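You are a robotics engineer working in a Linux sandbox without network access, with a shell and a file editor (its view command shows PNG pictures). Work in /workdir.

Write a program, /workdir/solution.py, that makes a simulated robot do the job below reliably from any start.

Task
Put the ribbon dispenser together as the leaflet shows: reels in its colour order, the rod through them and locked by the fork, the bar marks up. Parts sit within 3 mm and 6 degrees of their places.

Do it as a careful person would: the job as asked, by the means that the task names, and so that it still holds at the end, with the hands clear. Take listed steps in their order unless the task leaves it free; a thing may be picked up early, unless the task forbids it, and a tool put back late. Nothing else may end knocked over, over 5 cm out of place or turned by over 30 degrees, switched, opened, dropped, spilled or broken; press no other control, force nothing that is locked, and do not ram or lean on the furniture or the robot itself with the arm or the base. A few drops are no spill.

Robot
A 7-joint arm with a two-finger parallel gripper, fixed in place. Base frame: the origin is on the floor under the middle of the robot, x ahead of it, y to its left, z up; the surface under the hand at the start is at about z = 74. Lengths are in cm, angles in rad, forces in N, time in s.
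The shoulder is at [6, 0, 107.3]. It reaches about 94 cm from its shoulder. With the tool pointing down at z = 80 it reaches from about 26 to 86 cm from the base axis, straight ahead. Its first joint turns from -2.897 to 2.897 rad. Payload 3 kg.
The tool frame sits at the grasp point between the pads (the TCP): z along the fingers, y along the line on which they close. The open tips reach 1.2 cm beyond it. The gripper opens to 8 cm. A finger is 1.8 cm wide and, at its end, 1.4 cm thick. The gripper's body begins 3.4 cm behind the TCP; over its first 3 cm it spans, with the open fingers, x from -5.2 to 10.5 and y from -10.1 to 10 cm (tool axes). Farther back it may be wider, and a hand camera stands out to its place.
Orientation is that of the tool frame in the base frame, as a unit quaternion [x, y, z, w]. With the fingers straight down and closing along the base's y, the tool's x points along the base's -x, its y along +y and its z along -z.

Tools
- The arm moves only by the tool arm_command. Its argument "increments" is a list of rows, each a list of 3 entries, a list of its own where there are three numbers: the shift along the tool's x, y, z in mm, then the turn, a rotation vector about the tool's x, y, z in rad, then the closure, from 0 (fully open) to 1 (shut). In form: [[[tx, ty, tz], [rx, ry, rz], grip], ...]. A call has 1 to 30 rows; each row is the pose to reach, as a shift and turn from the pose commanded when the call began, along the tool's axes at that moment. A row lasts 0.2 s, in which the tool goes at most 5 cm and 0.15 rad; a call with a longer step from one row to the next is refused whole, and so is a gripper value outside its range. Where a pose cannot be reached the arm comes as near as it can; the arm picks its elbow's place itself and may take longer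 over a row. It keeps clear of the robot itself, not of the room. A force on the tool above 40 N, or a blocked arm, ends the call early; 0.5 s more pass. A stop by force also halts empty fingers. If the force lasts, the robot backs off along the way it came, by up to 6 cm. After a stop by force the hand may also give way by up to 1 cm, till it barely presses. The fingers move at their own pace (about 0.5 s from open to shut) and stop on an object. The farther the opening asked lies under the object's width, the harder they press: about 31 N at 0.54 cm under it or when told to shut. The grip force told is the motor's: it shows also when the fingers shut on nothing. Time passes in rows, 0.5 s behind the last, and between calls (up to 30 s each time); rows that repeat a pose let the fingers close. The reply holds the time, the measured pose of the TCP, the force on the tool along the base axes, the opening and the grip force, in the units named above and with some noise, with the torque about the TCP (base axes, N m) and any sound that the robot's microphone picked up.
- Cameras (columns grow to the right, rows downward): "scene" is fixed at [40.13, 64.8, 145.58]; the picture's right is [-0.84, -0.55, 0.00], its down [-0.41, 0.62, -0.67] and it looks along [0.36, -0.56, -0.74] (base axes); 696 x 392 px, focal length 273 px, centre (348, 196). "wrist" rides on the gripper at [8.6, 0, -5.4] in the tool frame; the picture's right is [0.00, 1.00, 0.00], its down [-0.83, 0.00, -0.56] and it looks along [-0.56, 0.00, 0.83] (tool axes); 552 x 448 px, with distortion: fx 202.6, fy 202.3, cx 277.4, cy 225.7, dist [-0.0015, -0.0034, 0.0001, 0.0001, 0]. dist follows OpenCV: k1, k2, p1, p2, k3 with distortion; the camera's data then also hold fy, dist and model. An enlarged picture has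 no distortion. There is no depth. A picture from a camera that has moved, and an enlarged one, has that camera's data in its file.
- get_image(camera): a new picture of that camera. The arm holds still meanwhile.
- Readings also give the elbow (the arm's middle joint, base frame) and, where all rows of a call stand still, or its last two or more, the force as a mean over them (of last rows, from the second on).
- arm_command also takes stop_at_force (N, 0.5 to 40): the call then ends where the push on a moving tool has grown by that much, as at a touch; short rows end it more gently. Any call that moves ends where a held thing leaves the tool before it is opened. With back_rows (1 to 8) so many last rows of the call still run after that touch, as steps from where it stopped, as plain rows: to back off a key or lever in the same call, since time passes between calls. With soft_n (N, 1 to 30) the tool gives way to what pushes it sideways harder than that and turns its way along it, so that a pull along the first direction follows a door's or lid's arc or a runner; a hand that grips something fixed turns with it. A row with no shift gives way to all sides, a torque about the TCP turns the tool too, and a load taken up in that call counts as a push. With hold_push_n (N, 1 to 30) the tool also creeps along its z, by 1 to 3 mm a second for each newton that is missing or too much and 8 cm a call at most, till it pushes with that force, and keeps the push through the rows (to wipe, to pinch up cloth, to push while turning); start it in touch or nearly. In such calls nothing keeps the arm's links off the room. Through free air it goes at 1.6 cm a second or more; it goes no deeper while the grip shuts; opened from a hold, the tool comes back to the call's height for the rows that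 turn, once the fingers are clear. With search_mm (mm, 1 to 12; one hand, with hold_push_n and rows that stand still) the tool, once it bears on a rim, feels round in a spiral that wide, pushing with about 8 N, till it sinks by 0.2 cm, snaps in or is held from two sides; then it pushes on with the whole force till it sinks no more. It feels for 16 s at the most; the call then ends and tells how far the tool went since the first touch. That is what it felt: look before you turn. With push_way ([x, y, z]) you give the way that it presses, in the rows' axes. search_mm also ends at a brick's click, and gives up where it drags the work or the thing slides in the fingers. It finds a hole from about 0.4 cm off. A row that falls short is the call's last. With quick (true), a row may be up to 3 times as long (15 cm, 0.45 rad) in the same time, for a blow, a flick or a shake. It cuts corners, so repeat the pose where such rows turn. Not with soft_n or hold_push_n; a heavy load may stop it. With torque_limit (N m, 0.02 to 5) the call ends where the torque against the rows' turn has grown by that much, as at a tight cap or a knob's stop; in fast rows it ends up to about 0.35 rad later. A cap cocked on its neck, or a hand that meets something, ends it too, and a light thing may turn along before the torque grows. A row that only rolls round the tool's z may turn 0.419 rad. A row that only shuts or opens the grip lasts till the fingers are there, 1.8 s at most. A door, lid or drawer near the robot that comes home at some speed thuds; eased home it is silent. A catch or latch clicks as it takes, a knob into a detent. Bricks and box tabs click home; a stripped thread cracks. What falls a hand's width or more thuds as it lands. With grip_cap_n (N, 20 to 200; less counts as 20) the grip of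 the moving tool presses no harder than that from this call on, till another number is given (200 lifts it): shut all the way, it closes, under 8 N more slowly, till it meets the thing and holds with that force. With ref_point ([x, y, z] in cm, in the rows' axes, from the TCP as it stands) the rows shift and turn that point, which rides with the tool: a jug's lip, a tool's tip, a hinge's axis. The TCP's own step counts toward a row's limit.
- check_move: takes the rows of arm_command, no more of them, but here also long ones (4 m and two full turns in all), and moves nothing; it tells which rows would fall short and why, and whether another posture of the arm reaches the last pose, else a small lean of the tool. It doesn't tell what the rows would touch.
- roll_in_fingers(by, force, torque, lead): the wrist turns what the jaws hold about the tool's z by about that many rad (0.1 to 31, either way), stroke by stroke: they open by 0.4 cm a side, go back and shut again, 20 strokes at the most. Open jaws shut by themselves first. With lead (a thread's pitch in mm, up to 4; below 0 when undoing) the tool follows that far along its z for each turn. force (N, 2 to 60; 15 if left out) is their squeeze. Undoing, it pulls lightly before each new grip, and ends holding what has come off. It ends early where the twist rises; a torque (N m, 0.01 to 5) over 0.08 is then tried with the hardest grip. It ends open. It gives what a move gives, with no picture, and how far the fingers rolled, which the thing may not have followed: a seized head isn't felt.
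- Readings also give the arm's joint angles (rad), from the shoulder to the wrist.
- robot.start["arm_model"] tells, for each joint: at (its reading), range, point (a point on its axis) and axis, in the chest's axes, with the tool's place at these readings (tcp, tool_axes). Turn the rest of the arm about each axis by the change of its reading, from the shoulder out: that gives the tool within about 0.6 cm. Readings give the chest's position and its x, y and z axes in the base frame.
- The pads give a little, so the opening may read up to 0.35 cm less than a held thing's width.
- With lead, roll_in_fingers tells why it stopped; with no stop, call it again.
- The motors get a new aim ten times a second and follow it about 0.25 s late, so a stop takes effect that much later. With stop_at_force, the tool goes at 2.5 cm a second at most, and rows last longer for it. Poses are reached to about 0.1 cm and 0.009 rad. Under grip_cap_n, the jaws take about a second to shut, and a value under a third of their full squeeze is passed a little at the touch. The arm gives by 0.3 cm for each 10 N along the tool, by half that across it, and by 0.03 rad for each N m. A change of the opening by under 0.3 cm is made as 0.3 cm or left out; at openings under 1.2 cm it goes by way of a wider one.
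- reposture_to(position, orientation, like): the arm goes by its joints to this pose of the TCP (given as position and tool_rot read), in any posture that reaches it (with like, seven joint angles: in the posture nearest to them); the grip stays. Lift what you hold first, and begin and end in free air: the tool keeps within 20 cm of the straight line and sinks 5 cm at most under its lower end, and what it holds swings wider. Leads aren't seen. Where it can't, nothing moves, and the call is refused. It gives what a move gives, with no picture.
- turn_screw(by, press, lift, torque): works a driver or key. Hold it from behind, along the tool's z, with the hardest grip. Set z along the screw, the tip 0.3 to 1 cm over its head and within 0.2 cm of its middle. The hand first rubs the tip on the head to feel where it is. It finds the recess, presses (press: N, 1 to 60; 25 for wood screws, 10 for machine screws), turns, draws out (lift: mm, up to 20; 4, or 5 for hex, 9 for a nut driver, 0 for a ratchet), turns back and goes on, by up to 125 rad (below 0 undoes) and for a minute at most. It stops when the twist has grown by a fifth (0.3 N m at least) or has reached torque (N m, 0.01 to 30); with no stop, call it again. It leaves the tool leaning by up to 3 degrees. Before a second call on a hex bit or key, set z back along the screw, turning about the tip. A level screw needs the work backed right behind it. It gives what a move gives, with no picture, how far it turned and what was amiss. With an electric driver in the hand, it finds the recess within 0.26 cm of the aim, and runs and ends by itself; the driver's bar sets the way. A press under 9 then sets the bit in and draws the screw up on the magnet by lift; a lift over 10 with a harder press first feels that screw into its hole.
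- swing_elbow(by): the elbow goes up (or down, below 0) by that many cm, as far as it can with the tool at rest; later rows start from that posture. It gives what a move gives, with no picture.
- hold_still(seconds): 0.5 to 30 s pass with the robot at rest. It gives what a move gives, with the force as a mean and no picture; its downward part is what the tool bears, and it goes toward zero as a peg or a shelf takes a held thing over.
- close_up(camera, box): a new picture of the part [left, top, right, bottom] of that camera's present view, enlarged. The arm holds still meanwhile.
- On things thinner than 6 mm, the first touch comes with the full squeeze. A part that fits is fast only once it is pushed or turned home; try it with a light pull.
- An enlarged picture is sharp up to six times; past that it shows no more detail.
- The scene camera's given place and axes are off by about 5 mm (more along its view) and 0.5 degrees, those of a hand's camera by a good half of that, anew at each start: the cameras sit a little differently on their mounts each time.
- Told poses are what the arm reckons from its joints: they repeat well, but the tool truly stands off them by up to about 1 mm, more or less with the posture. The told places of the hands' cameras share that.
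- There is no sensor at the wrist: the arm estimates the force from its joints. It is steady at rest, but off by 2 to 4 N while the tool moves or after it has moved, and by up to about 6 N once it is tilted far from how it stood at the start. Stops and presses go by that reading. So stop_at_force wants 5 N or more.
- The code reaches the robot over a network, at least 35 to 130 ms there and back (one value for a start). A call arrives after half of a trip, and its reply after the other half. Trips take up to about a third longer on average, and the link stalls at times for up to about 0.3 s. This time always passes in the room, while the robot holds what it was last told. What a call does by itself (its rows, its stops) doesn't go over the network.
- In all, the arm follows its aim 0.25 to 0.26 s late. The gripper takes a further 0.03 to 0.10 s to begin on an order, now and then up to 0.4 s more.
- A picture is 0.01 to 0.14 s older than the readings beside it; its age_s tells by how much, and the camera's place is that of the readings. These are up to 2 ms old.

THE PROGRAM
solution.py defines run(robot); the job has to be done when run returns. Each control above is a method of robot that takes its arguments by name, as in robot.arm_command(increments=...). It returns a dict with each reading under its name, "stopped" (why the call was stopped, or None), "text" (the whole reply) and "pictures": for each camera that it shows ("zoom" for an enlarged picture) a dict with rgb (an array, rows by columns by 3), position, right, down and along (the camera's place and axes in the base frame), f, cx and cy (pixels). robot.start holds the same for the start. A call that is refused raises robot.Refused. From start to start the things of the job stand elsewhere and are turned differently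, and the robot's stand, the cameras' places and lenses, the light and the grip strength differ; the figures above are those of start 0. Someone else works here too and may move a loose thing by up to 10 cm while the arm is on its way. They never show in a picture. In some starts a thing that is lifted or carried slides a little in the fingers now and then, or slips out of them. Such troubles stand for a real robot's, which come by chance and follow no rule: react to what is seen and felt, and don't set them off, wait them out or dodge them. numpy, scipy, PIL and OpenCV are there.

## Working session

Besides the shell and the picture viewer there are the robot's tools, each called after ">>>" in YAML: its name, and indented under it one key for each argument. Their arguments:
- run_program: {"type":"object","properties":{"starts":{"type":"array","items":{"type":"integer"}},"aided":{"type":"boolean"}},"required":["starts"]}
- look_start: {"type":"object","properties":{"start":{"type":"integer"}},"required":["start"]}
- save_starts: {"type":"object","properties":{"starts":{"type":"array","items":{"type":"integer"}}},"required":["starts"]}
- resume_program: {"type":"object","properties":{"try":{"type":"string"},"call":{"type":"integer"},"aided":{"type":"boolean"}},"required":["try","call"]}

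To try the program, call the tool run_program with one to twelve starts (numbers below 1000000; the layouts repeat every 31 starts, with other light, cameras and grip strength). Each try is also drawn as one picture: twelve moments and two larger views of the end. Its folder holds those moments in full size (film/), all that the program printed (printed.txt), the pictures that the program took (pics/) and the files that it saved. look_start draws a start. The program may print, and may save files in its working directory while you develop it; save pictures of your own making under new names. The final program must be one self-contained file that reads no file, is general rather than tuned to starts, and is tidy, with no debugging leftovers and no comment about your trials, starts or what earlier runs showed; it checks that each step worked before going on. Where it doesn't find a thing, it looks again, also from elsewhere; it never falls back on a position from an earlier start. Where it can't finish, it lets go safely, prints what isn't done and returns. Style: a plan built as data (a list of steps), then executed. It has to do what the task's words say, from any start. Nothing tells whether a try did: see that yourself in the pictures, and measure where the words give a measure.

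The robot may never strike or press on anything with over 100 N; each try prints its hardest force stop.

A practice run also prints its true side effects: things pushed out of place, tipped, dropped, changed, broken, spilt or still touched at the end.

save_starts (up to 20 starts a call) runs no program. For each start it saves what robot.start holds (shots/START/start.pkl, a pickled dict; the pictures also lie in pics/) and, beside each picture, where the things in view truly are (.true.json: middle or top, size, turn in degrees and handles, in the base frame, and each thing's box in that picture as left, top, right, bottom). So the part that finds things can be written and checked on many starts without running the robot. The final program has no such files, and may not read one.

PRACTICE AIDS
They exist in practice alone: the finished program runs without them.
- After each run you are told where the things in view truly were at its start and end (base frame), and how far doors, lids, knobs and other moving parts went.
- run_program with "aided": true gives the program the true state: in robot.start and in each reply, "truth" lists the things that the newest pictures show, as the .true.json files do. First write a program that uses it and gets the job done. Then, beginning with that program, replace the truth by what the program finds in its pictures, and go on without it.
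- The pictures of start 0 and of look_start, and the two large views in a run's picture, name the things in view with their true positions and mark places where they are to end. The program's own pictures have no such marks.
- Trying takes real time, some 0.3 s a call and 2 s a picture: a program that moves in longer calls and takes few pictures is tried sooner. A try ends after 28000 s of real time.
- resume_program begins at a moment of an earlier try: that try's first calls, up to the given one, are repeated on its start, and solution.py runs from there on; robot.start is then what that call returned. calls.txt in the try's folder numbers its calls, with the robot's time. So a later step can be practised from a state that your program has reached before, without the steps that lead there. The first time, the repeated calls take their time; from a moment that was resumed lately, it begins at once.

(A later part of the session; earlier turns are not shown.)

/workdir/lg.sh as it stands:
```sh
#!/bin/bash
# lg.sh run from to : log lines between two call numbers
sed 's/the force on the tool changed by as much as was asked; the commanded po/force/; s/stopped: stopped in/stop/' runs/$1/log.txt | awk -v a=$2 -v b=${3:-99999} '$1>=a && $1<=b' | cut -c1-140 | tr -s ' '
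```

>>> run_program:
  starts: [124,125,126,129,130,131,133,136,139,140,141,143]
  aided: true

```text
start 124: the program ran to its end; ended at 1683 s after 647 calls; force stops 0; side effects: none; picture: runs/030_start124/film.png
truly, at the start (base frame, cm): ribbon dispenser middle [63.9, 14.9, 77.2], turned -108.0 degrees; ribbon reel middle [57.2, 39.5, 77.2], turned -90.0 degrees; ribbon reel middle [66.8, 33.7, 77.2], turned -90.0 degrees; ribbon reel middle [66.7, 54.7, 75.1], turned -42.0 degrees; ribbon reel middle [57.2, 45.3, 77.2], turned -90.0 degrees; ribbon reel middle [66.8, 39.5, 77.2], turned -90.0 degrees; reel divider middle [75.7, -3.0, 76.8], turned -90.0 degrees; reel divider middle [75.7, -6.5, 76.8], turned -90.0 degrees; reel divider middle [75.7, -10.0, 76.8], turned -90.0 degrees; reel divider middle [75.7, -13.5, 76.8], turned -90.0 degrees; reel rod middle [64.2, -15.4, 75.1], turned -116.0 degrees; locking fork middle [74.8, -28.3, 74.6], turned -2.0 degrees; measuring bar middle [51.9, -12.2, 74.7], turned -72.0 degrees; purple ribbon reel middle [57.2, 33.7, 77.2], turned -90.0 degrees; parts board middle [71.5, -13.5, 75.6], turned -90.0 degrees; reel tray middle [62.0, 39.5, 74.8], turned -90.0 degrees
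truly, at the end (base frame, cm): ribbon dispenser middle [63.9, 14.9, 77.2], turned -108.0 degrees; ribbon reel middle [66.9, 20.5, 78.0], turned 72.0 degrees; ribbon reel middle [65.8, 17.3, 78.0], turned -108.0 degrees; ribbon reel middle [64.7, 13.9, 78.1], turned 72.0 degrees; ribbon reel middle [63.7, 10.7, 78.0], turned 72.0 degrees; ribbon reel middle [62.6, 7.5, 78.0], turned 72.0 degrees; reel divider middle [66.3, 18.8, 77.4], turned 72.0 degrees; reel divider middle [65.3, 15.6, 77.4], turned 72.0 degrees; reel divider middle [64.2, 12.4, 77.4], turned 72.0 degrees; reel divider middle [63.2, 9.2, 77.4], turned 72.0 degrees; reel rod middle [64.5, 13.4, 78.0], turned -108.0 degrees; locking fork middle [77.6, -30.4, 74.6], turned -51.0 degrees; measuring bar middle [51.9, -12.2, 74.7], turned -72.0 degrees; purple ribbon reel middle [57.2, 33.7, 77.2], turned -90.0 degrees
fit the rod: the rod has slipped out of the fingers
fit the fork: the fork has slipped out of the fingers
fit the fork: there is no way to get at the fork
fit the fork: there is no way to get at the fork
fit the fork: there is no way to get at the fork
Not done: fit the fork; fit the bar; centre the red reel; centre the pink reel; centre the yellow reel; centre the green reel; centre the blue reel
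END div 0.03, div 0.06, div 0.04, div 0.09, red 0.10, pin 0.10, yel 0.11, gre 0.06, blu 0.03, rod 0.16, for 54.47, bar 28.93
calls 645 pictures 223 robot s 1683 real s 2319

start 125: the program ran to its end; ended at 884 s after 462 calls; force stops 0; side effects: none; picture: runs/030_start125/film.png
truly, at the start (base frame, cm): ribbon dispenser middle [58.9, 15.9, 77.2], turned -87.0 degrees; ribbon reel middle [62.2, 39.5, 77.2], turned -90.0 degrees; ribbon reel middle [71.8, 33.7, 77.2], turned -90.0 degrees; ribbon reel middle [71.1, 53.5, 75.1], turned -89.0 degrees; ribbon reel middle [58.7, 54.5, 75.1], turned -77.0 degrees; ribbon reel middle [71.8, 39.5, 77.2], turned -90.0 degrees; reel divider middle [80.4, -4.9, 76.8], turned -89.0 degrees; reel divider middle [80.4, -8.4, 76.8], turned -89.0 degrees; reel divider middle [80.5, -11.9, 76.8], turned -89.0 degrees; reel divider middle [80.5, -15.4, 76.8], turned -89.0 degrees; reel rod middle [69.8, -16.4, 76.8], turned -89.0 degrees; locking fork middle [74.6, -24.7, 75.2], turned 92.0 degrees; measuring bar middle [56.3, -9.7, 74.7], turned 153.0 degrees; purple ribbon reel middle [62.2, 33.7, 77.2], turned -90.0 degrees; reel tray middle [67.0, 39.5, 74.8], turned -90.0 degrees
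truly, at the end (base frame, cm): ribbon dispenser middle [58.9, 15.9, 77.2], turned -87.0 degrees; ribbon reel middle [59.7, 22.1, 78.0], turned 93.0 degrees; ribbon reel middle [59.9, 18.7, 78.0], turned 93.0 degrees; ribbon reel middle [60.0, 15.3, 78.1], turned -87.0 degrees; ribbon reel middle [60.2, 11.9, 78.1], turned 93.0 degrees; ribbon reel middle [60.3, 8.5, 78.0], turned -87.0 degrees; reel divider middle [59.7, 20.4, 77.4], turned 92.0 degrees; reel divider middle [60.0, 17.0, 77.4], turned 93.0 degrees; reel divider middle [60.1, 13.7, 77.4], turned -87.0 degrees; reel divider middle [60.2, 10.2, 77.4], turned -87.0 degrees; reel rod middle [60.0, 14.7, 78.0], turned -88.0 degrees; locking fork middle [59.6, 24.7, 79.6], turned -88.0 degrees; measuring bar middle [54.5, 15.1, 76.1], turned 92.0 degrees; purple ribbon reel middle [62.2, 33.7, 77.2], turned -90.0 degrees
fit the bar: the bar is no longer where it was
Done.
END div 0.04, div 0.10, div 0.07, div 0.07, red 0.07, pin 0.09, yel 0.09, gre 0.09, blu 0.07, rod 0.17, for 0.10, bar 0.11
calls 460 pictures 125 robot s 884 real s 1253

start 126: the program ran to its end; ended at 1019 s after 536 calls; force stops 1, the hardest at 40 N; side effects: none; picture: runs/030_start126/film.png
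truly, at the start (base frame, cm): ribbon dispenser middle [48.0, 46.5, 77.2], turned 40.0 degrees; ribbon reel middle [30.2, 57.8, 77.2], turned -45.0 degrees; ribbon reel middle [41.1, 60.5, 77.2], turned -45.0 degrees; ribbon reel middle [26.7, 74.2, 75.1], turned 1.0 degrees; ribbon reel middle [19.6, 67.6, 75.1], turned -89.0 degrees; ribbon reel middle [37.0, 64.6, 77.2], turned -45.0 degrees; reel divider middle [72.2, 39.7, 76.8], turned -47.0 degrees; reel divider middle [74.6, 37.1, 76.8], turned -47.0 degrees; reel divider middle [77.0, 34.6, 76.8], turned -47.0 degrees; reel divider middle [79.4, 32.0, 76.8], turned -47.0 degrees; reel rod middle [72.2, 24.1, 76.8], turned -47.0 degrees; locking fork middle [80.4, 21.5, 75.2], turned -15.0 degrees; measuring bar middle [59.3, 21.5, 74.7], turned -18.0 degrees; parts board middle [76.4, 29.2, 75.6], turned -47.0 degrees; purple ribbon reel middle [34.3, 53.7, 77.2], turned -45.0 degrees
truly, at the end (base frame, cm): ribbon dispenser middle [41.1, 39.0, 77.2], turned 30.0 degrees; ribbon reel middle [35.1, 36.8, 78.0], turned -150.0 degrees; ribbon reel middle [38.1, 38.5, 78.0], turned 30.0 degrees; ribbon reel middle [41.0, 40.2, 78.0], turned -150.0 degrees; ribbon reel middle [44.0, 42.0, 78.1], turned -150.0 degrees; ribbon reel middle [46.9, 43.7, 78.0], turned 30.0 degrees; reel divider middle [36.6, 37.6, 77.4], turned -150.0 degrees; reel divider middle [39.6, 39.4, 77.4], turned 30.0 degrees; reel divider middle [42.4, 41.0, 77.4], turned -150.0 degrees; reel divider middle [45.4, 42.8, 77.4], turned -150.0 degrees; reel rod middle [41.5, 40.5, 78.0], turned 30.0 degrees; locking fork middle [33.0, 35.5, 79.6], turned -150.0 degrees; measuring bar middle [43.8, 35.4, 76.1], turned -150.0 degrees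; purple ribbon reel middle [34.2, 53.6, 77.2], turned -45.0 degrees
fit the divider 2: the divider 2 has slid in the fingers
fit the divider 4: the divider 4 has slid in the fingers
fit the bar: the bar has slipped out of the fingers
Done.
END div 0.13, div 0.04, div 0.20, div 0.13, red 0.13, pin 0.08, yel 0.12, gre 0.12, blu 0.12, rod 0.04, for 0.05, bar 0.11
calls 534 pictures 141 robot s 1019 real s 1448

start 129: the program ran to its end; ended at 1248 s after 598 calls; force stops 0; side effects: none; picture: runs/030_start129/film.png
truly, at the start (base frame, cm): ribbon dispenser middle [38.8, 47.9, 77.2], turned -122.0 degrees; ribbon reel middle [23.1, 64.8, 77.2], turned -45.0 degrees; ribbon reel middle [34.0, 67.5, 77.2], turned -45.0 degrees; ribbon reel middle [21.0, 82.9, 75.1], turned -81.0 degrees; ribbon reel middle [12.8, 74.5, 75.1], turned -101.0 degrees; ribbon reel middle [29.9, 71.6, 77.2], turned -45.0 degrees; reel divider middle [66.2, 47.8, 76.8], turned -44.0 degrees; reel divider middle [68.7, 45.4, 76.8], turned -44.0 degrees; reel divider middle [71.3, 42.9, 76.8], turned -44.0 degrees; reel divider middle [73.8, 40.5, 76.8], turned -44.0 degrees; reel rod middle [66.9, 32.3, 76.8], turned -44.0 degrees; locking fork middle [78.0, 27.8, 75.2], turned -54.0 degrees; measuring bar middle [59.5, 21.9, 74.7], turned -7.0 degrees; purple ribbon reel middle [27.2, 60.7, 77.2], turned -45.0 degrees; parts board middle [70.8, 37.5, 75.6], turned -44.0 degrees
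truly, at the end (base frame, cm): ribbon dispenser middle [41.5, 52.0, 77.2], turned -122.0 degrees; ribbon reel middle [45.7, 56.7, 78.0], turned -122.0 degrees; ribbon reel middle [43.9, 53.8, 78.0], turned 59.0 degrees; ribbon reel middle [42.1, 50.9, 78.0], turned 58.0 degrees; ribbon reel middle [40.3, 48.0, 78.0], turned -122.0 degrees; ribbon reel middle [38.6, 45.1, 78.0], turned 58.0 degrees; reel divider middle [44.8, 55.2, 77.4], turned -121.0 degrees; reel divider middle [43.0, 52.3, 77.4], turned -122.0 degrees; reel divider middle [41.3, 49.4, 77.4], turned 59.0 degrees; reel divider middle [39.5, 46.6, 77.4], turned -122.0 degrees; reel rod middle [41.9, 50.3, 78.0], turned -122.0 degrees; locking fork middle [47.0, 58.8, 79.6], turned 58.0 degrees; measuring bar middle [37.4, 53.8, 76.1], turned -121.0 degrees; purple ribbon reel middle [27.2, 60.8, 77.2], turned -45.0 degrees
fit the fork: the fork is no longer where it was
centre the yellow reel: the yellow reel is not on the rod
centre the green reel: there is no way to get at the green reel
Done.
END div 0.04, div 0.05, div 0.14, div 0.13, red 0.04, pin 0.03, yel 0.03, gre 0.04, blu 0.14, rod 0.22, for 0.09, bar 0.11
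calls 596 pictures 163 robot s 1248 real s 1625

start 130: the program ran to its end; ended at 887 s after 466 calls; force stops 1, the hardest at 40 N; side effects: none; picture: runs/030_start130/film.png
truly, at the start (base frame, cm): ribbon dispenser middle [62.2, 4.9, 77.2], turned 136.0 degrees; ribbon reel middle [55.5, 33.5, 77.2], turned -124.0 degrees; ribbon reel middle [60.2, 23.3, 77.2], turned -124.0 degrees; ribbon reel middle [69.3, 38.4, 75.4], turned 56.0 degrees; ribbon reel middle [61.3, 43.8, 75.4], turned 56.0 degrees; ribbon reel middle [64.1, 28.8, 77.3], turned 44.0 degrees; reel divider middle [76.9, -13.7, 76.8], turned -92.0 degrees; reel divider middle [76.8, -17.2, 76.8], turned -92.0 degrees; reel divider middle [76.6, -20.7, 76.8], turned -92.0 degrees; reel divider middle [76.5, -24.2, 76.8], turned -92.0 degrees; reel rod middle [65.8, -24.6, 76.8], turned -92.0 degrees; locking fork middle [70.3, -36.0, 75.2], turned 111.0 degrees; measuring bar middle [52.4, -23.6, 74.7], turned -169.0 degrees; purple ribbon reel middle [52.3, 28.7, 77.2], turned -124.0 degrees; reel tray middle [59.5, 30.8, 74.8], turned -124.0 degrees
truly, at the end (base frame, cm): ribbon dispenser middle [62.2, 4.9, 77.2], turned 136.0 degrees; ribbon reel middle [66.0, -0.3, 78.0], turned 136.0 degrees; ribbon reel middle [63.5, 2.2, 78.0], turned -44.0 degrees; ribbon reel middle [61.0, 4.6, 78.1], turned -44.0 degrees; ribbon reel middle [58.6, 6.9, 78.1], turned -44.0 degrees; ribbon reel middle [56.2, 9.3, 78.0], turned -44.0 degrees; reel divider middle [64.7, 1.0, 77.4], turned -44.0 degrees; reel divider middle [62.3, 3.4, 77.4], turned -44.0 degrees; reel divider middle [59.8, 5.7, 77.4], turned -44.0 degrees; reel divider middle [57.4, 8.1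, 77.4], turned 136.0 degrees; reel rod middle [60.6, 5.0, 78.0], turned 136.0 degrees; locking fork middle [67.7, -1.9, 79.6], turned 136.0 degrees; measuring bar middle [64.9, 8.6, 76.1], turned -44.0 degrees; purple ribbon reel middle [52.3, 28.8, 77.2], turned -124.0 degrees
Done.
END div 0.03, div 0.07, div 0.05, div 0.06, red 0.18, pin 0.05, yel 0.09, gre 0.09, blu 0.08, rod 0.13, for 0.10, bar 0.00
calls 464 pictures 129 robot s 887 real s 1327

start 131: the program ran to its end; ended at 946 s after 485 calls; force stops 0; side effects: none; picture: runs/030_start131/film.png
truly, at the start (base frame, cm): ribbon dispenser middle [60.7, -5.9, 77.2], turned -62.0 degrees; ribbon reel middle [57.2, 19.5, 77.2], turned -90.0 degrees; ribbon reel middle [62.7, 6.7, 76.6], turned 7.0 degrees; ribbon reel middle [66.8, 25.3, 77.2], turned -90.0 degrees; ribbon reel middle [66.0, 33.6, 75.1], turned 14.0 degrees; ribbon reel middle [66.8, 19.5, 77.2], turned -90.0 degrees; reel divider middle [76.0, -25.0, 76.8], turned -92.0 degrees; reel divider middle [75.9, -28.5, 76.8], turned -92.0 degrees; reel divider middle [75.8, -32.0, 76.8], turned -92.0 degrees; reel divider middle [75.7, -35.5, 76.8], turned -92.0 degrees; reel rod middle [60.7, -40.5, 75.8], turned -56.0 degrees; locking fork middle [70.9, -42.5, 77.2], turned 169.0 degrees; measuring bar middle [51.6, -38.1, 74.7], turned -115.0 degrees; purple ribbon reel middle [57.2, 13.7, 77.2], turned -90.0 degrees; parts board middle [71.5, -35.4, 75.6], turned -92.0 degrees
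truly, at the end (base frame, cm): ribbon dispenser middle [60.7, -5.8, 77.2], turned -62.0 degrees; ribbon reel middle [58.7, 0.2, 78.0], turned 118.0 degrees; ribbon reel middle [60.4, -2.9, 78.1], turned 118.0 degrees; ribbon reel middle [62.0, -5.9, 78.0], turned -62.0 degrees; ribbon reel middle [63.5, -8.8, 78.1], turned -62.0 degrees; ribbon reel middle [65.1, -11.9, 78.0], turned 118.0 degrees; reel divider middle [59.5, -1.3, 77.4], turned -62.0 degrees; reel divider middle [61.2, -4.4, 77.4], turned -62.0 degrees; reel divider middle [62.8, -7.4, 77.4], turned -62.0 degrees; reel divider middle [64.4, -10.4, 77.4], turned -62.0 degrees; reel rod middle [62.2, -6.4, 78.0], turned -62.0 degrees; locking fork middle [57.6, 2.5, 79.6], turned 118.0 degrees; measuring bar middle [57.0, -8.5, 76.1], turned -62.0 degrees; purple ribbon reel middle [57.2, 13.7, 77.2], turned -90.0 degrees; reel tray middle [62.0, 19.5, 74.8], turned -90.0 degrees
fit the divider 4: the divider 4 has slipped out of the fingers
fit the bar: the bar has slipped out of the fingers
Done.
END div 0.06, div 0.08, div 0.08, div 0.08, red 0.07, pin 0.11, yel 0.08, gre 0.10, blu 0.06, rod 0.15, for 0.09, bar 0.02
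calls 483 pictures 127 robot s 946 real s 1328

start 133: the program ran to its end; ended at 895 s after 479 calls; force stops 0; side effects: none; picture: runs/030_start133/film.png
truly, at the start (base frame, cm): ribbon dispenser middle [42.9, 49.4, 77.2], turned 44.0 degrees; ribbon reel middle [26.7, 61.3, 77.2], turned -45.0 degrees; ribbon reel middle [37.5, 64.0, 77.2], turned -45.0 degrees; ribbon reel middle [22.1, 75.5, 75.1], turned 76.0 degrees; ribbon reel middle [17.0, 68.5, 75.4], turned 135.0 degrees; ribbon reel middle [33.4, 68.1, 77.2], turned -45.0 degrees; reel divider middle [68.9, 42.1, 76.8], turned -43.0 degrees; reel divider middle [71.4, 39.7, 76.8], turned -43.0 degrees; reel divider middle [74.0, 37.3, 76.8], turned -43.0 degrees; reel divider middle [76.5, 34.9, 76.8], turned -43.0 degrees; reel rod middle [69.7, 26.6, 76.8], turned -43.0 degrees; locking fork middle [76.2, 26.5, 75.2], turned -49.0 degrees; measuring bar middle [64.0, 15.0, 74.7], turned 10.0 degrees
truly, at the end (base frame, cm): ribbon dispenser middle [36.4, 41.5, 77.2], turned 34.0 degrees; ribbon reel middle [30.7, 39.0, 78.0], turned -146.0 degrees; ribbon reel middle [33.5, 40.9, 78.0], turned 34.0 degrees; ribbon reel middle [36.3, 42.8, 78.1], turned -146.0 degrees; ribbon reel middle [39.1, 44.7, 78.1], turned -146.0 degrees; ribbon reel middle [42.0, 46.7, 78.0], turned -146.0 degrees; reel divider middle [32.1, 39.9, 77.4], turned -146.0 degrees; reel divider middle [34.8, 41.8, 77.4], turned 34.0 degrees; reel divider middle [37.8, 43.7, 77.4], turned 34.0 degrees; reel divider middle [40.6, 45.6, 77.4], turned 34.0 degrees; reel rod middle [36.8, 43.1, 78.0], turned 34.0 degrees; locking fork middle [28.6, 37.5, 79.6], turned 34.0 degrees; measuring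 bar middle [39.4, 38.1, 76.1], turned 34.0 degrees; purple ribbon reel middle [30.9, 57.3, 77.2], turned -45.0 degrees
fit the fork: the fork has slipped out of the fingers
Done.
END div 0.02, div 0.11, div 0.07, div 0.05, red 0.07, pin 0.07, yel 0.11, gre 0.11, blu 0.17, rod 0.14, for 0.07, bar 0.06
calls 477 pictures 126 robot s 895 real s 1320

start 136: the program ran to its end; ended at 931 s after 495 calls; force stops 0; side effects: none; picture: runs/030_start136/film.png
truly, at the start (base frame, cm): ribbon dispenser middle [54.0, 5.3, 77.2], turned -62.0 degrees; ribbon reel middle [57.2, 29.5, 77.2], turned -90.0 degrees; ribbon reel middle [69.4, 5.3, 75.1], turned 48.0 degrees; ribbon reel middle [65.7, 41.3, 75.4], turned 90.0 degrees; ribbon reel middle [60.1, 43.4, 75.1], turned -121.0 degrees; ribbon reel middle [66.8, 29.5, 77.2], turned -90.0 degrees; reel divider middle [74.2, -14.8, 76.8], turned -85.0 degrees; reel divider middle [74.5, -18.3, 76.8], turned -85.0 degrees; reel divider middle [74.8, -21.8, 76.8], turned -85.0 degrees; reel divider middle [75.1, -25.3, 76.8], turned -85.0 degrees; reel rod middle [64.5, -27.1, 76.8], turned -85.0 degrees; locking fork middle [75.5, -29.8, 77.4], turned -85.0 degrees; measuring bar middle [53.7, -25.7, 74.7], turned 93.0 degrees; parts board middle [70.9, -25.7, 75.6], turned -85.0 degrees
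truly, at the end (base frame, cm): ribbon dispenser middle [54.0, 5.3, 77.2], turned -62.0 degrees; ribbon reel middle [52.1, 11.2, 78.0], turned -62.0 degrees; ribbon reel middle [53.7, 8.3, 78.0], turned 118.0 degrees; ribbon reel middle [55.3, 5.3, 78.0], turned 118.0 degrees; ribbon reel middle [56.9, 2.2, 78.1], turned 118.0 degrees; ribbon reel middle [58.5, -0.8, 78.0], turned -62.0 degrees; reel divider middle [52.9, 9.8, 77.4], turned -62.0 degrees; reel divider middle [54.5, 6.8, 77.4], turned -62.0 degrees; reel divider middle [56.1, 3.7, 77.4], turned -62.0 degrees; reel divider middle [57.7, 0.8, 77.4], turned -62.0 degrees; reel rod middle [55.6, 4.8, 78.0], turned -62.0 degrees; locking fork middle [50.9, 13.6, 79.6], turned 118.0 degrees; measuring bar middle [50.3, 2.6, 76.1], turned 118.0 degrees; purple ribbon reel middle [57.2, 23.7, 77.2], turned -90.0 degrees
Done.
END div 0.08, div 0.08, div 0.08, div 0.09, red 0.08, pin 0.08, yel 0.09, gre 0.12, blu 0.09, rod 0.15, for 0.09, bar 0.02
calls 493 pictures 129 robot s 931 real s 1339

start 139: the program ran to its end; ended at 933 s after 472 calls; force stops 0; side effects: none; picture: runs/030_start139/film.png
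truly, at the start (base frame, cm): ribbon dispenser middle [61.1, 15.6, 77.2], turned 142.0 degrees; ribbon reel middle [57.2, 39.5, 77.2], turned -90.0 degrees; ribbon reel middle [66.8, 33.7, 77.2], turned -90.0 degrees; ribbon reel middle [67.8, 53.7, 75.1], turned -106.0 degrees; ribbon reel middle [57.2, 45.3, 77.2], turned -90.0 degrees; ribbon reel middle [66.8, 39.5, 77.2], turned -90.0 degrees; reel divider middle [75.9, -4.9, 76.8], turned -92.0 degrees; reel divider middle [75.8, -8.4, 76.8], turned -92.0 degrees; reel divider middle [75.8, -11.9, 76.8], turned -92.0 degrees; reel divider middle [75.7, -15.4, 76.8], turned -92.0 degrees; reel rod middle [64.9, -15.9, 76.8], turned -92.0 degrees; locking fork middle [68.7, -27.6, 75.2], turned 178.0 degrees; measuring bar middle [50.5, -6.4, 74.7], turned -111.0 degrees; purple ribbon reel middle [57.2, 33.7, 77.2], turned -90.0 degrees
truly, at the end (base frame, cm): ribbon dispenser middle [61.1, 15.6, 77.2], turned 142.0 degrees; ribbon reel middle [65.4, 10.8, 78.0], turned -38.0 degrees; ribbon reel middle [62.7, 13.0, 78.0], turned -38.0 degrees; ribbon reel middle [59.9, 15.1, 78.1], turned 142.0 degrees; ribbon reel middle [57.3, 17.2, 78.0], turned -38.0 degrees; ribbon reel middle [54.6, 19.2, 78.0], turned -38.0 degrees; reel divider middle [64.0, 11.9, 77.4], turned -38.0 degrees; reel divider middle [61.3, 14.1, 77.4], turned 142.0 degrees; reel divider middle [58.6, 16.1, 77.4], turned 142.0 degrees; reel divider middle [55.9, 18.3, 77.4], turned -38.0 degrees; reel rod middle [59.5, 15.5, 78.0], turned 142.0 degrees; locking fork middle [67.4, 9.3, 79.6], turned 142.0 degrees; measuring bar middle [63.4, 19.5, 76.1], turned -38.0 degrees; purple ribbon reel middle [57.2, 33.7, 77.2], turned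 -90.0 degrees
fit the rod: the rod doesn't lie in the hand as it should
Done.
END div 0.11, div 0.01, div 0.09, div 0.04, red 0.18, pin 0.09, yel 0.11, gre 0.05, blu 0.13, rod 0.11, for 0.07, bar 0.06
calls 470 pictures 130 robot s 933 real s 1342

start 140: the program ran to its end; ended at 948 s after 497 calls; force stops 0; side effects: none; picture: runs/030_start140/film.png
truly, at the start (base frame, cm): ribbon dispenser middle [58.1, 8.4, 77.2], turned 129.0 degrees; ribbon reel middle [57.2, 34.5, 77.2], turned -90.0 degrees; ribbon reel middle [66.8, 28.7, 77.2], turned -90.0 degrees; ribbon reel middle [66.8, 40.3, 77.2], turned -90.0 degrees; ribbon reel middle [60.7, 48.5, 75.1], turned -177.0 degrees; ribbon reel middle [66.8, 34.5, 77.2], turned -90.0 degrees; reel divider middle [75.7, -8.3, 76.8], turned -92.0 degrees; reel divider middle [75.6, -11.8, 76.8], turned -92.0 degrees; reel divider middle [75.5, -15.3, 76.8], turned -92.0 degrees; reel divider middle [75.4, -18.8, 76.8], turned -92.0 degrees; reel rod middle [64.6, -19.3, 76.8], turned -92.0 degrees; locking fork middle [69.1, -22.9, 75.2], turned -87.0 degrees; measuring bar middle [51.1, -16.4, 74.7], turned -22.0 degrees; purple ribbon reel middle [57.2, 28.7, 77.2], turned -90.0 degrees; reel tray middle [62.0, 34.5, 74.8], turned -90.0 degrees
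truly, at the end (base frame, cm): ribbon dispenser middle [58.0, 8.1, 77.2], turned 127.0 degrees; ribbon reel middle [60.8, 2.5, 78.0], turned -53.0 degrees; ribbon reel middle [58.8, 5.2, 78.0], turned 127.0 degrees; ribbon reel middle [56.7, 8.0, 78.0], turned -53.0 degrees; ribbon reel middle [54.7, 10.6, 78.0], turned 127.0 degrees; ribbon reel middle [52.7, 13.3, 78.0], turned 127.0 degrees; reel divider middle [59.8, 3.9, 77.4], turned 127.0 degrees; reel divider middle [57.7, 6.6, 77.4], turned 127.0 degrees; reel divider middle [55.8, 9.3, 77.4], turned 127.0 degrees; reel divider middle [53.6, 12.1, 77.4], turned -53.0 degrees; reel rod middle [56.4, 8.4, 78.0], turned 127.0 degrees; locking fork middle [62.4, 0.5, 79.6], turned 128.0 degrees; measuring bar middle [61.2, 11.3, 76.1], turned 127.0 degrees; purple ribbon reel middle [57.2, 28.7, 77.2], turned -90.0 degrees
fit the divider 1: the divider 1 has slipped out of the fingers
fit the divider 4: the divider 4 has slid in the fingers
Done.
END div 0.05, div 0.10, div 0.05, div 0.12, red 0.07, pin 0.05, yel 0.09, gre 0.08, blu 0.09, rod 0.12, for 0.06, bar 0.05
calls 495 pictures 131 robot s 948 real s 1328

start 141: the program ran to its end; ended at 787 s after 438 calls; force stops 1, the hardest at 40 N; side effects: none; picture: runs/030_start141/film.png
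truly, at the start (base frame, cm): ribbon dispenser middle [39.4, 44.2, 77.2], turned 18.0 degrees; ribbon reel middle [19.6, 65.2, 77.2], turned -49.0 degrees; ribbon reel middle [39.8, 66.9, 75.1], turned 63.0 degrees; ribbon reel middle [17.9, 79.3, 75.4], turned 131.0 degrees; ribbon reel middle [15.8, 69.5, 77.2], turned -49.0 degrees; ribbon reel middle [26.8, 71.5, 77.2], turned -49.0 degrees; reel divider middle [67.3, 46.0, 76.8], turned -47.0 degrees; reel divider middle [69.6, 43.5, 76.8], turned -47.0 degrees; reel divider middle [72.0, 40.9, 76.8], turned -47.0 degrees; reel divider middle [74.4, 38.3, 76.8], turned -47.0 degrees; reel rod middle [67.0, 30.5, 76.8], turned -47.0 degrees; locking fork middle [77.4, 35.0, 77.4], turned -47.0 degrees; measuring bar middle [54.7, 24.7, 74.7], turned -114.0 degrees; parts board middle [71.3, 35.5, 75.6], turned -47.0 degrees
truly, at the end (base frame, cm): ribbon dispenser middle [39.6, 42.8, 77.2], turned 8.0 degrees; ribbon reel middle [33.3, 43.1, 78.0], turned -172.0 degrees; ribbon reel middle [36.7, 43.5, 78.1], turned -172.0 degrees; ribbon reel middle [40.1, 44.0, 78.1], turned 8.0 degrees; ribbon reel middle [43.5, 44.4, 78.0], turned -172.0 degrees; ribbon reel middle [46.7, 44.8, 78.0], turned 8.0 degrees; reel divider middle [35.0, 43.4, 77.4], turned 8.0 degrees; reel divider middle [38.4, 43.7, 77.4], turned -172.0 degrees; reel divider middle [41.7, 44.1, 77.4], turned -172.0 degrees; reel divider middle [45.1, 44.7, 77.4], turned -173.0 degrees; reel rod middle [40.7, 44.0, 78.0], turned 7.0 degrees; locking fork middle [30.7, 42.8, 79.6], turned 10.0 degrees; measuring bar middle [40.8, 38.4, 76.1], turned 7.0 degrees; purple ribbon reel middle [23.4, 60.8, 77.2], turned -49.0 degrees
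Done.
END div 0.17, div 0.01, div 0.10, div 0.05, red 0.11, pin 0.09, yel 0.10, gre 0.07, blu 0.14, rod 0.17, for 0.18, bar 0.05
calls 436 pictures 120 robot s 787 real s 1177

start 143: the program ran to its end; ended at 941 s after 482 calls; force stops 0; side effects: none; picture: runs/030_start143/film.png
truly, at the start (base frame, cm): ribbon dispenser middle [61.8, 8.2, 77.2], turned -138.0 degrees; ribbon reel middle [57.2, 34.5, 77.2], turned -90.0 degrees; ribbon reel middle [66.8, 28.7, 77.2], turned -90.0 degrees; ribbon reel middle [68.4, 49.2, 75.1], turned 135.0 degrees; ribbon reel middle [52.0, 48.6, 75.1], turned -95.0 degrees; ribbon reel middle [66.8, 34.5, 77.2], turned -90.0 degrees; reel divider middle [76.8, -9.9, 76.8], turned -95.0 degrees; reel divider middle [76.5, -13.4, 76.8], turned -95.0 degrees; reel divider middle [76.2, -16.9, 76.8], turned -95.0 degrees; reel divider middle [75.9, -20.4, 76.8], turned -95.0 degrees; reel rod middle [58.9, -24.9, 75.8], turned -48.0 degrees; locking fork middle [72.2, -22.2, 76.6], turned -41.0 degrees; measuring bar middle [52.4, -21.8, 74.7], turned 54.0 degrees; parts board middle [71.7, -20.0, 75.6], turned -95.0 degrees
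truly, at the end (base frame, cm): ribbon dispenser middle [61.8, 8.2, 77.2], turned -138.0 degrees; ribbon reel middle [67.2, 11.5, 78.0], turned 42.0 degrees; ribbon reel middle [64.6, 9.2, 78.0], turned 42.0 degrees; ribbon reel middle [62.0, 6.9, 78.1], turned 42.0 degrees; ribbon reel middle [59.6, 4.7, 78.1], turned -138.0 degrees; ribbon reel middle [57.0, 2.3, 78.0], turned -138.0 degrees; reel divider middle [65.8, 10.4, 77.4], turned -138.0 degrees; reel divider middle [63.4, 8.1, 77.4], turned -138.0 degrees; reel divider middle [60.9, 5.8, 77.4], turned -138.0 degrees; reel divider middle [58.3, 3.6, 77.4], turned -138.0 degrees; reel rod middle [61.7, 6.6, 78.0], turned -138.0 degrees; locking fork middle [69.1, 13.3, 79.6], turned 42.0 degrees; measuring bar middle [58.4, 11.1, 76.1], turned -138.0 degrees; purple ribbon reel middle [57.2, 28.7, 77.2], turned -90.0 degrees
fit the yellow reel: the yellow reel has slid in the fingers
Done.
END div 0.04, div 0.09, div 0.13, div 0.05, red 0.11, pin 0.07, yel 0.13, gre 0.11, blu 0.14, rod 0.08, for 0.07, bar 0.11
calls 480 pictures 128 robot s 941 real s 1354
```

```bash
cd /workdir; grep -n "INSTALL fork" runs/030_start124/log.txt | head -3; ./lg.sh 030_start124 380 470 | head -60; cat src/80_plan.py
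```

```text
159: 352   716 INSTALL fork
164: 362   746 INSTALL fork
172: 381   778 INSTALL fork
 380 776 stop row 3: the held thing left the tool; the commanded pose is now the measured one [72.55, -27.77, 82.97] [0.1, 0.1, -0.1]
 381 778 !! _set_down the fork has slipped out of the fingers
 381 778 INSTALL fork
 390 790 find fork [ 77.68 -30.38 74.34] err[ 0.08 0.02 -0.26] q0.53(e0.74)/8 [388, 390]
 390 790 _slide
 390 790 !! _slide there is no way to get at the fork
 390 790 INSTALL fork
 394 806 find fork [ 77.68 -30.39 74.32] err[ 0.08 0.01 -0.28] q0.39(e0.63)/7 [392, 394]
 394 806 _slide
 394 806 !! _slide there is no way to get at the fork
 394 806 INSTALL fork
 398 823 find fork [ 77.63 -30.18 74.48] err[ 0.03 0.22 -0.12] q0.44(e0.66)/7 [396, 398]
 398 823 _slide
 398 823 !! _slide there is no way to get at the fork
 398 823 INSTALL fork
 402 837 find fork [ 77.68 -30.41 74.32] err[ 0.08 -0.01 -0.28] q0.51(e0.71)/7 [400, 402]
 402 837 _slide
 402 837 !! _slide there is no way to get at the fork
 402 837 INSTALL fork
 406 853 find fork [ 77.63 -30.22 74.48] err[ 0.03 0.18 -0.12] q0.44(e0.67)/7 [404, 406]
 406 853 _slide
 406 853 !! _slide there is no way to get at the fork
 406 853 INSTALL fork
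 410 869 find fork [ 77.6 -30.18 74.48] err[-0. 0.22 -0.12] q0.44(e0.67)/8 [408, 410]
 410 869 _slide
 410 869 !! _slide there is no way to get at the fork
 410 869 INSTALL fork
 415 888 find fork [ 77.5 -30.14 74.48] err[-0.1 0.26 -0.12] q0.47(e0.69)/7 [412, 415]
 415 888 _slide
 415 888 !! _slide there is no way to get at the fork
 415 888 INSTALL fork
 421 907 find fork [ 77.62 -30.25 74.48] err[ 0.02 0.15 -0.12] q0.48(e0.69)/8 [419, 421]
 421 907 _slide
 421 907 !! _slide there is no way to get at the fork
 421 907 INSTALL fork
 425 922 find fork [ 77.61 -30.22 74.48] err[ 0.01 0.18 -0.12] q0.47(e0.69)/8 [423, 425]
 425 922 _slide
 425 922 !! _slide there is no way to get at the fork
 425 922 INSTALL fork
 429 936 find fork [ 77.62 -30.24 74.48] err[ 0.02 0.16 -0.12] q0.52(e0.73)/8 [427, 429]
 429 936 _slide
 429 936 !! _slide there is no way to get at the fork
 429 936 INSTALL fork
 433 949 find fork [ 77.62 -30.21 74.48] err[ 0.02 0.19 -0.12] q0.45(e0.68)/8 [431, 433]
 433 949 _slide
 433 949 !! _slide there is no way to get at the fork
 433 949 INSTALL fork
 437 964 find fork [ 77.67 -30.41 74.31] err[ 0.07 -0.01 -0.29] q0.33(e0.58)/8 [435, 437]
 437 964 _slide
 437 964 !! _slide there is no way to get at the fork
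 437 964 INSTALL fork
 441 977 find fork [ 77.58 -30.15 74.48] err[-0.02 0.25 -0.12] q0.36(e0.60)/7 [439, 441]
 441 977 _slide
 441 977 !! _slide there is no way to get at the fork
 441 977 INSTALL fork
 445 991 find fork [ 77.64 -30.38 74.33] err[ 0.04 0.02 -0.27] q0.55(e0.74)/7 [443, 445]
 445 991 _slide
 445 991 !! _slide there is no way to get at the fork
 445 991 INSTALL fork
 449 1004 find fork [ 77.68 -30.21 74.48] err[ 0.08 0.19 -0.12] q0.43(e0.65)/7 [447, 449]
# --------------------------------------------------------------------------------- planning

HOVER = 4.5   # how far over a thing the hand stops to look


@dataclass
class Seat:
    """Where a part belongs in the dispenser's frame, and how it gets there."""
    pose: np.ndarray           # never turned
    way: np.ndarray            # the direction from which it comes
    entry: float               # so far out it first meets its guides
    play: float                # how far they let it stray
    wiggle: np.ndarray         # the tool's shift and turn from one try at going in to the next
    releases: tuple = (0.0,)   # so far out it may be let go, to be pressed home afterwards

    def drawn_out(self, distance):
        return shift(*(distance * self.way)) @ self.pose

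    @property
    def spread(self):
        return np.r_[np.maximum(self.way, self.play), np.full(3, self.play / 10)]


@dataclass
class Stance:
    """How the hand stands at a thing, to take it or to let it go."""
    path: list               # the tool's poses on its way there
    opening: float
    out: np.ndarray          # the direction in which the open hand comes and goes
    room: float
    joints: np.ndarray = None   # a posture for the first pose

    @property
    def tool(self):
        return self.path[-1]


class Site:
    """A place where a thing lies or is to lie, and the ways in which the hand can be there.

    Each option is a path of the thing's poses. They are checked only as far as needed."""

    def __init__(self, arm, thing, options, grips, margins, costs=0.0):
        self.arm, self.thing, self.options, self.grips = arm, thing, options, grips
        self.margins, self.stances = margins, {}
        ends = np.array([option[-1] for option in options])
        self.tools = ends[:, None] @ np.array([grip.tool for grip in grips])
        heights = self.tools[:, :, 2]
        lowest = (heights[..., :3] @ hand_shape(0.5).corners.T).min(2) + heights[..., 3]
        leans = np.degrees(np.arccos(np.clip(-heights[..., 2], -1, 1)))
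        self.costs = (leans / 60) ** 2 + np.abs(heights[..., 1]) + np.reshape(costs, (-1, 1))
        self.costs[(leans > 92) | (lowest < arm.world.table_top + 0.1)] = np.inf
        for tool in thing.not_by:
            self.costs[self._near(tool, 1, 15)] += 0.6
        self.least = self.costs.min(0)

    def best(self, index):
        return self.stances.get((self.costs[:, index].argmin(), index))

    def has_room(self, index):
        """Whether the best option for a grip is known to have room; if not, that is looked into."""
        if self.best(index):
            return True
        option = self.costs[:, index].argmin()
        stance = self.stances[option, index] = self._stance(self.options[option], self.grips[index])
        self.costs[option, index] += 0.25 - min(stance.room, 0.5) if stance else np.inf
        self.least[index] = self.costs[:, index].min()
        return False

    def is_reached(self, index):
        stance = self.best(index)
        if stance.joints is None:
            stance.joints = self.arm.posture(*stance.path, skip=(self.thing,))
        if stance.joints is None:
            self.costs[self._near(stance.tool, 1, 2)] = np.inf
            self.least = self.costs.min(0)
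        return stance.joints is not None

    def _near(self, tool, distance, angle):
        limits = np.r_[np.full(3, np.radians(angle)), distance]
        return np.all(np.abs(self.tools - tool) < limits, axis=(2, 3))

    def _stance(self, option, grip):
        world, thing = self.arm.world, self.thing
        path = [pose @ grip.tool for pose in option]
        tool, closed = path[-1], hand_shape(round(grip.width + 0.3, 1))
        out = unit(Z - tool[2, 1] * tool[:3, 1])
        if not world.held and closed.gap(moved(inverse(grip.tool), thing.shape.probes)).min() < 0:
            return None
        lying = Thing(thing.name, thing.shape, option[-1])
        stances = []
        for margin in self.margins:
            opening, room = min(grip.width + margin, 8), 3.0
            for height in (0, 1, 2.2, HOVER):
                if room > 0.08:
                    pose = shift(*(height * out)) @ tool
                    room = min(room, world.fine_gap(pose, opening, thing, lying))
            stances.append(Stance(path, opening, out, room))
            if room > 0.3 or world.hand_gap(tool, grip.width, (thing,)) < 0:
                break
        stance = max(stances, key=lambda each: each.room)
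        if len(path) == 1:
            stance.path = [shift(*(HOVER * out)) @ tool, tool]
        if stance.room > 0.08 and all(world.hand_gap(pose, grip.width, (thing,)) > 0.08
                                      for pose in along_path(path)):
            return stance
        return None


class Planner:
    """Chooses how to grip a thing, and where to set it down if it has to be gripped anew."""
    TAKING, LEAVING = (1.8, 1.0, 0.6), (0.9, 0.5)   # how much wider than a thing the hand opens

    def __init__(self, world, arm):
        self.world, self.arm, self.random = world, arm, np.random.default_rng(0)

    def to_seat(self, thing):
        """A grip with the stances for taking a thing and for seating it, or None."""
        grips = [grip for grip in thing.kind.grips if grip.seats]
        return self._choose(grips, self._source(thing, grips), self._seat_site(thing, grips))

    def can_seat(self, thing):
        grips = [grip for grip in thing.kind.grips if grip.seats]
        move = self._choose(grips, self._seat_site(thing, grips))
        return move is not None and move[1].tool[2, 2] < -0.99

    def to_table(self, thing):
        """A grip with the stances for taking a thing and for setting it down more handily."""
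        grips = thing.kind.grips
        source = self._source(thing, grips)
        for rest in thing.kind.rests:
            move = self._choose(grips, source, self._rest_site(thing, rest, grips))
            if move:
                return move
        return None

    def on_to_seat(self, thing, grip):
        """The stance for seating a thing that is held already, or None."""
        move = self._choose([grip], self._seat_site(thing, [grip]))
        return move and move[1]

    def on_to_table(self, thing, grip):
        """The stance for setting down a thing that is held already; at worst just as it hangs."""
        hanging = turn("y", 180) @ inverse(grip.tool)
        corners = np.vstack([thing.shape.corners, moved(grip.tool, hand_shape(0.5).corners)])
        for rest in (*thing.kind.rests, raised(hanging, 0.3 - moved(hanging, corners)[:, 2].min())):
            if move := self._choose([grip], self._rest_site(thing, rest, [grip])):
                return move[1]
        raise Trouble(f"there is no way to set the {thing.name} down")

    def to_slide(self, thing):
        """The shut hand's path for sliding a thing out of a cramped place, and a posture for it."""
        world, centre = self.world, thing.centre
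        points, skip = moved(thing.pose, thing.shape.probes), (thing, world["table"])

        def room(slide, height):
            return world.gap(points + slide + height * Z, skip=skip)

        def crampedness(slide):
            tall = [each for each in world.placed() if each.name in ("walls", "leaflet", "clutter")]
            return (0.04 * np.linalg.norm(slide) - min(room(slide, 0.75), 2.5)
                    - 0.15 * min(12, *(each.gap(points + slide).min() for each in tall))
                    + 0.2 * sum(max(0, 6 - np.linalg.norm(centre + slide - place))
                                for place in thing.slid_from))

        slides = [moved(turn("z", yaw), length * X)
                  for yaw in range(0, 360, 10) for length in (2, 4, 7, 11, 16)]
        least = min(room(0, 0.35), 0.1) - 0.1
        slides = [slide for slide in sorted(slides, key=crampedness)
                  if world.on_table(centre + slide, 2) and np.linalg.norm((centre + slide)[:2]) < 86
                  and all(room(part * slide, 0.35) > least for part in np.linspace(0, 1, 12))]
        for spot in sorted(points[::len(points) // 8], key=lambda p: np.linalg.norm(p - centre)):
            spot = 0.75 * spot + 0.25 * centre
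            spot[2] = points[np.linalg.norm((points - spot)[:, :2], axis=1) < 1, 2].max()
            tools = [tool_down(spot, yaw, tilt) @ shift(-0.9 * np.sign(tilt), 0, -1.2)
                     for tilt in sorted(range(-50, 36, 5), key=abs) for yaw in range(0, 360, 15)]
            tools = [tool for tool in tools if self._is_clear([tool, raised(tool, HOVER)], thing)]
            move = self._first_clear(([raised(tool, HOVER), tool, shift(*slide) @ tool]
                                      for slide in slides[:12] for tool in tools), thing)
            if move:
                return move
        raise Trouble(f"there is no way to get at the {thing.name}")

    def to_press(self, thing):
        """The shut hand's path for pressing a part home, and a posture for it."""
        frame, seat, paths = self.world["dispenser"].pose, thing.seat, []
        out = self.world.misses(thing)[0] + 0.6
        end = moved(seat.pose, (thing.shape.corners @ seat.way).max() * seat.way)
        for yaw in (0, 180, 90, 270):
            fingertip = moved(tool_down((0, 0, 0), yaw), rectangle(0.9, 1.6, 1.2))
            home = frame @ tool_down(end - (fingertip @ seat.way).min() * seat.way, yaw)
            start = shift(*(out * frame[:3, :3] @ seat.way)) @ home
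            paths.append([raised(start, HOVER), start, home])
        move = self._first_clear(paths, thing)
        if move is None:
            raise Trouble(f"there is no way to press the {thing.name} home")
        return move

    def _is_clear(self, path, thing, opening=0):
        return all(self.world.hand_gap(pose, opening, (thing,)) > 0.15 for pose in along_path(path))

    def _first_clear(self, paths, thing, opening=0):
        for path in paths:
            joints = self.arm.posture(*path) if self._is_clear(path, thing, opening) else None
            if joints is not None:
                return path, joints
        return None

    def has_room(self, parts):
        """Whether every part can be brought to its seat where the dispenser stands."""
        dispenser = self.world["dispenser"]
        with self.world.supposing():
            for part in parts:
                part.pose = dispenser.pose @ part.seat.pose
                part.ride_on(dispenser)
            for part in reversed(parts):
                if not self.can_seat(part):
                    return False
                part.pose = None
        return True

    def to_swivel(self, parts):
        """The hand's path for turning the dispenser by an end wall till there is room, or None."""
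        dispenser = self.world["dispenser"]
        start = dispenser.pose
        choices = itertools.product((THIN_WALL, THICK_WALL), range(-90, 91, 10),
                                    (0, -5, 5, -10, 10), (True, False))
        for wall, angle, pull, first in sorted(choices, key=lambda c: abs(c[1]) + 3 * abs(c[2])):
            pivot = (-np.mean(wall), -1.1, 0)
            poses = [start @ shift(pull * first) @ about(pivot, turn("z", part * angle))
                     for part in np.linspace(0, 1, abs(angle) // 5 + 1)]
            poses = [start, *poses, poses[-1] @ shift(pull * (not first))]
            if not self._can_drag(poses) or not all(
                    self._has_room_at(poses[-1] @ about(pivot, turn("z", more)), parts)
                    for more in (0, -6, 6)):
                continue
            holds = [tool_down((np.mean(wall), aside, WALL_TOP + height), yaw)
                     for aside, height in ((0, -0.7), (3.3, 0.3), (-3.3, 0.3)) for yaw in (90, -90)]
            paths = [[pose @ hold for pose in (raised(start, HOVER), *poses)] for hold in holds]
            paths = [path for path in paths if self._is_clear(path[:2], dispenser, 4)]
            with self.world.supposing(gone=self.world.riders(dispenser)):
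                if move := self._first_clear(paths, dispenser, 4):
                    return move
        return None

    def _can_drag(self, poses):
        world, dispenser = self.world, self.world["dispenser"]
        skip = world["table"], *world.riders(dispenser)
        least = min(world.thing_gap(dispenser, poses[0], skip), 1.0) - 0.2
        return all(world.thing_gap(dispenser, pose, skip) > least
                   and world.on_table(moved(pose, dispenser.shape.corners), 2).all()
                   for pose in along_path(poses))

    def _has_room_at(self, pose, parts):
        with self.world.supposing():
            self.world["dispenser"].pose = pose
            return self.has_room(parts)

    def _source(self, thing, grips):
        options = [[pose] for pose in thing.kind.alike(thing.pose)]
        return Site(self.arm, thing, options, grips, self.TAKING)

    def _seat_site(self, thing, grips):
        """The paths lead from above the seat, where it is seen, to its entry and into it."""
        world, frame, seat = self.world, self.world["dispenser"].pose, thing.seat
        outside = frame @ seat.drawn_out(seat.entry + 0.8)
        lowest = moved(outside, thing.shape.corners)[:, 2].min()
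        height = outside[2, 3] + max(world.table_top + WALL_TOP + 2.5 - lowest, 0)
        over = raised(outside, height - outside[2, 3])
        paths = [[raised(inside, height - inside[2, 3]), over, outside, inside]
                 for inside in (frame @ seat.drawn_out(release) for release in seat.releases)]
        filled = [each for each in world.known() if each.host or each.kind is DISPENSER]
        blocked = any(world.thing_gap(thing, pose, filled) < 0.3 for pose in along_path(paths[0]))
        turns = [inverse(outside) @ pose for pose in thing.kind.alike(outside)]
        options = [[pose @ each for pose in path] for path in paths for each in turns]
        costs = np.repeat(0.1 * np.array(seat.releases), len(turns))
        return Site(self.arm, thing, options, grips, self.LEAVING, np.inf if blocked else costs)

    def _rest_site(self, thing, rest, grips):
        spot = shift(*self.free_spot(thing))
        turns = (SAME, turn("z", 180)) if thing.kind.reversible else (SAME,)
        if thing.kind.round:
            turns = [each @ turn("x", spin) for each in turns for spin in (0, 180)]
        poses = [spot @ turn("z", yaw) @ rest for yaw in range(0, 360, 30)]
        skip = (self.world["table"],)
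        rooms = np.array([self.world.thing_gap(thing, pose, skip) for pose in poses])
        costs = np.where(rooms > 0.5, 0.3 * (3 - rooms), np.inf) + 0.05 * self.random.random(12)
        options = [[pose @ each] for pose in poses for each in turns]
        return Site(self.arm, thing, options, grips, self.LEAVING, np.repeat(costs, len(turns)))

    def free_spot(self, thing):
        """A place on the table with room all round, in easy reach and near the thing."""
        world = self.world
        spots = np.array([moved(turn("z", bearing), (reach, 0, world.table_top))
                          for bearing in range(-180, 180, 3) for reach in range(44, 70, 2)])
        size = thing.shape.radius
        spots = spots[world.on_table(spots, size + 6)]
        others = world.placed((thing, world["table"]))
        room = np.min([other.gap(spots + 0.3 * Z) for other in others], axis=0)
        near = self.arm.pose[:3, 3] if thing is world.held else thing.centre
        costs = (10 * (size + 9 - room).clip(0) + np.abs(np.linalg.norm(spots[:, :2], axis=1) - 54)
                 + 0.2 * np.linalg.norm(spots - near, axis=1))
        return spots[costs.argmin()]

    @staticmethod
    def _choose(grips, *sites):
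        costs = np.array([grip.cost for grip in grips])
        for _ in range(6000):
            totals = costs + sum(site.least for site in sites)
            index = totals.argmin()
            if totals[index] == np.inf:
                break
            if all(site.has_room(index) for site in sites) \
                    and all(site.is_reached(index) for site in sites):
                return (grips[index], *(site.best(index) for site in sites))
        return None


def build_seats(order):
    """Each part's seat, in the leaflet's order of steps."""
    lengthwise, crosswise, pitch = np.eye(6)[[0, 1, 4]]
    seats = {name: Seat(shift(x, 0, PLATE_TOP + 2), Z, 1.8, 0.05, 0.1 * (lengthwise + crosswise))
             for name, x in zip(DIVIDERS, DIVIDER_PLACES)}
    seats |= {f"{colour} reel": Seat(shift(x, 0, AXIS_HEIGHT), Z, 4.4, 0.3, 0.15 * lengthwise)
              for colour, x in zip(order, REEL_PLACES)}
    seats["rod"] = Seat(shift(0.45, 0, AXIS_HEIGHT), X, 20.5, 0.015, 0.03 * pitch, (3, 5.4, 7.8))
    seats["fork"] = Seat(shift(np.mean(FORK_SLOT), 0, WALL_TOP - 0.8), Z, 3.4, 0.02,
                         0.15 * lengthwise, (0, 0.9, 1.8))
    seats["bar"] = Seat(shift(0, PEG_Y, PLATE_TOP + 0.7), Z, 1.05, 0.03, 0.15 * lengthwise, (0.95,))
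    return seats
```

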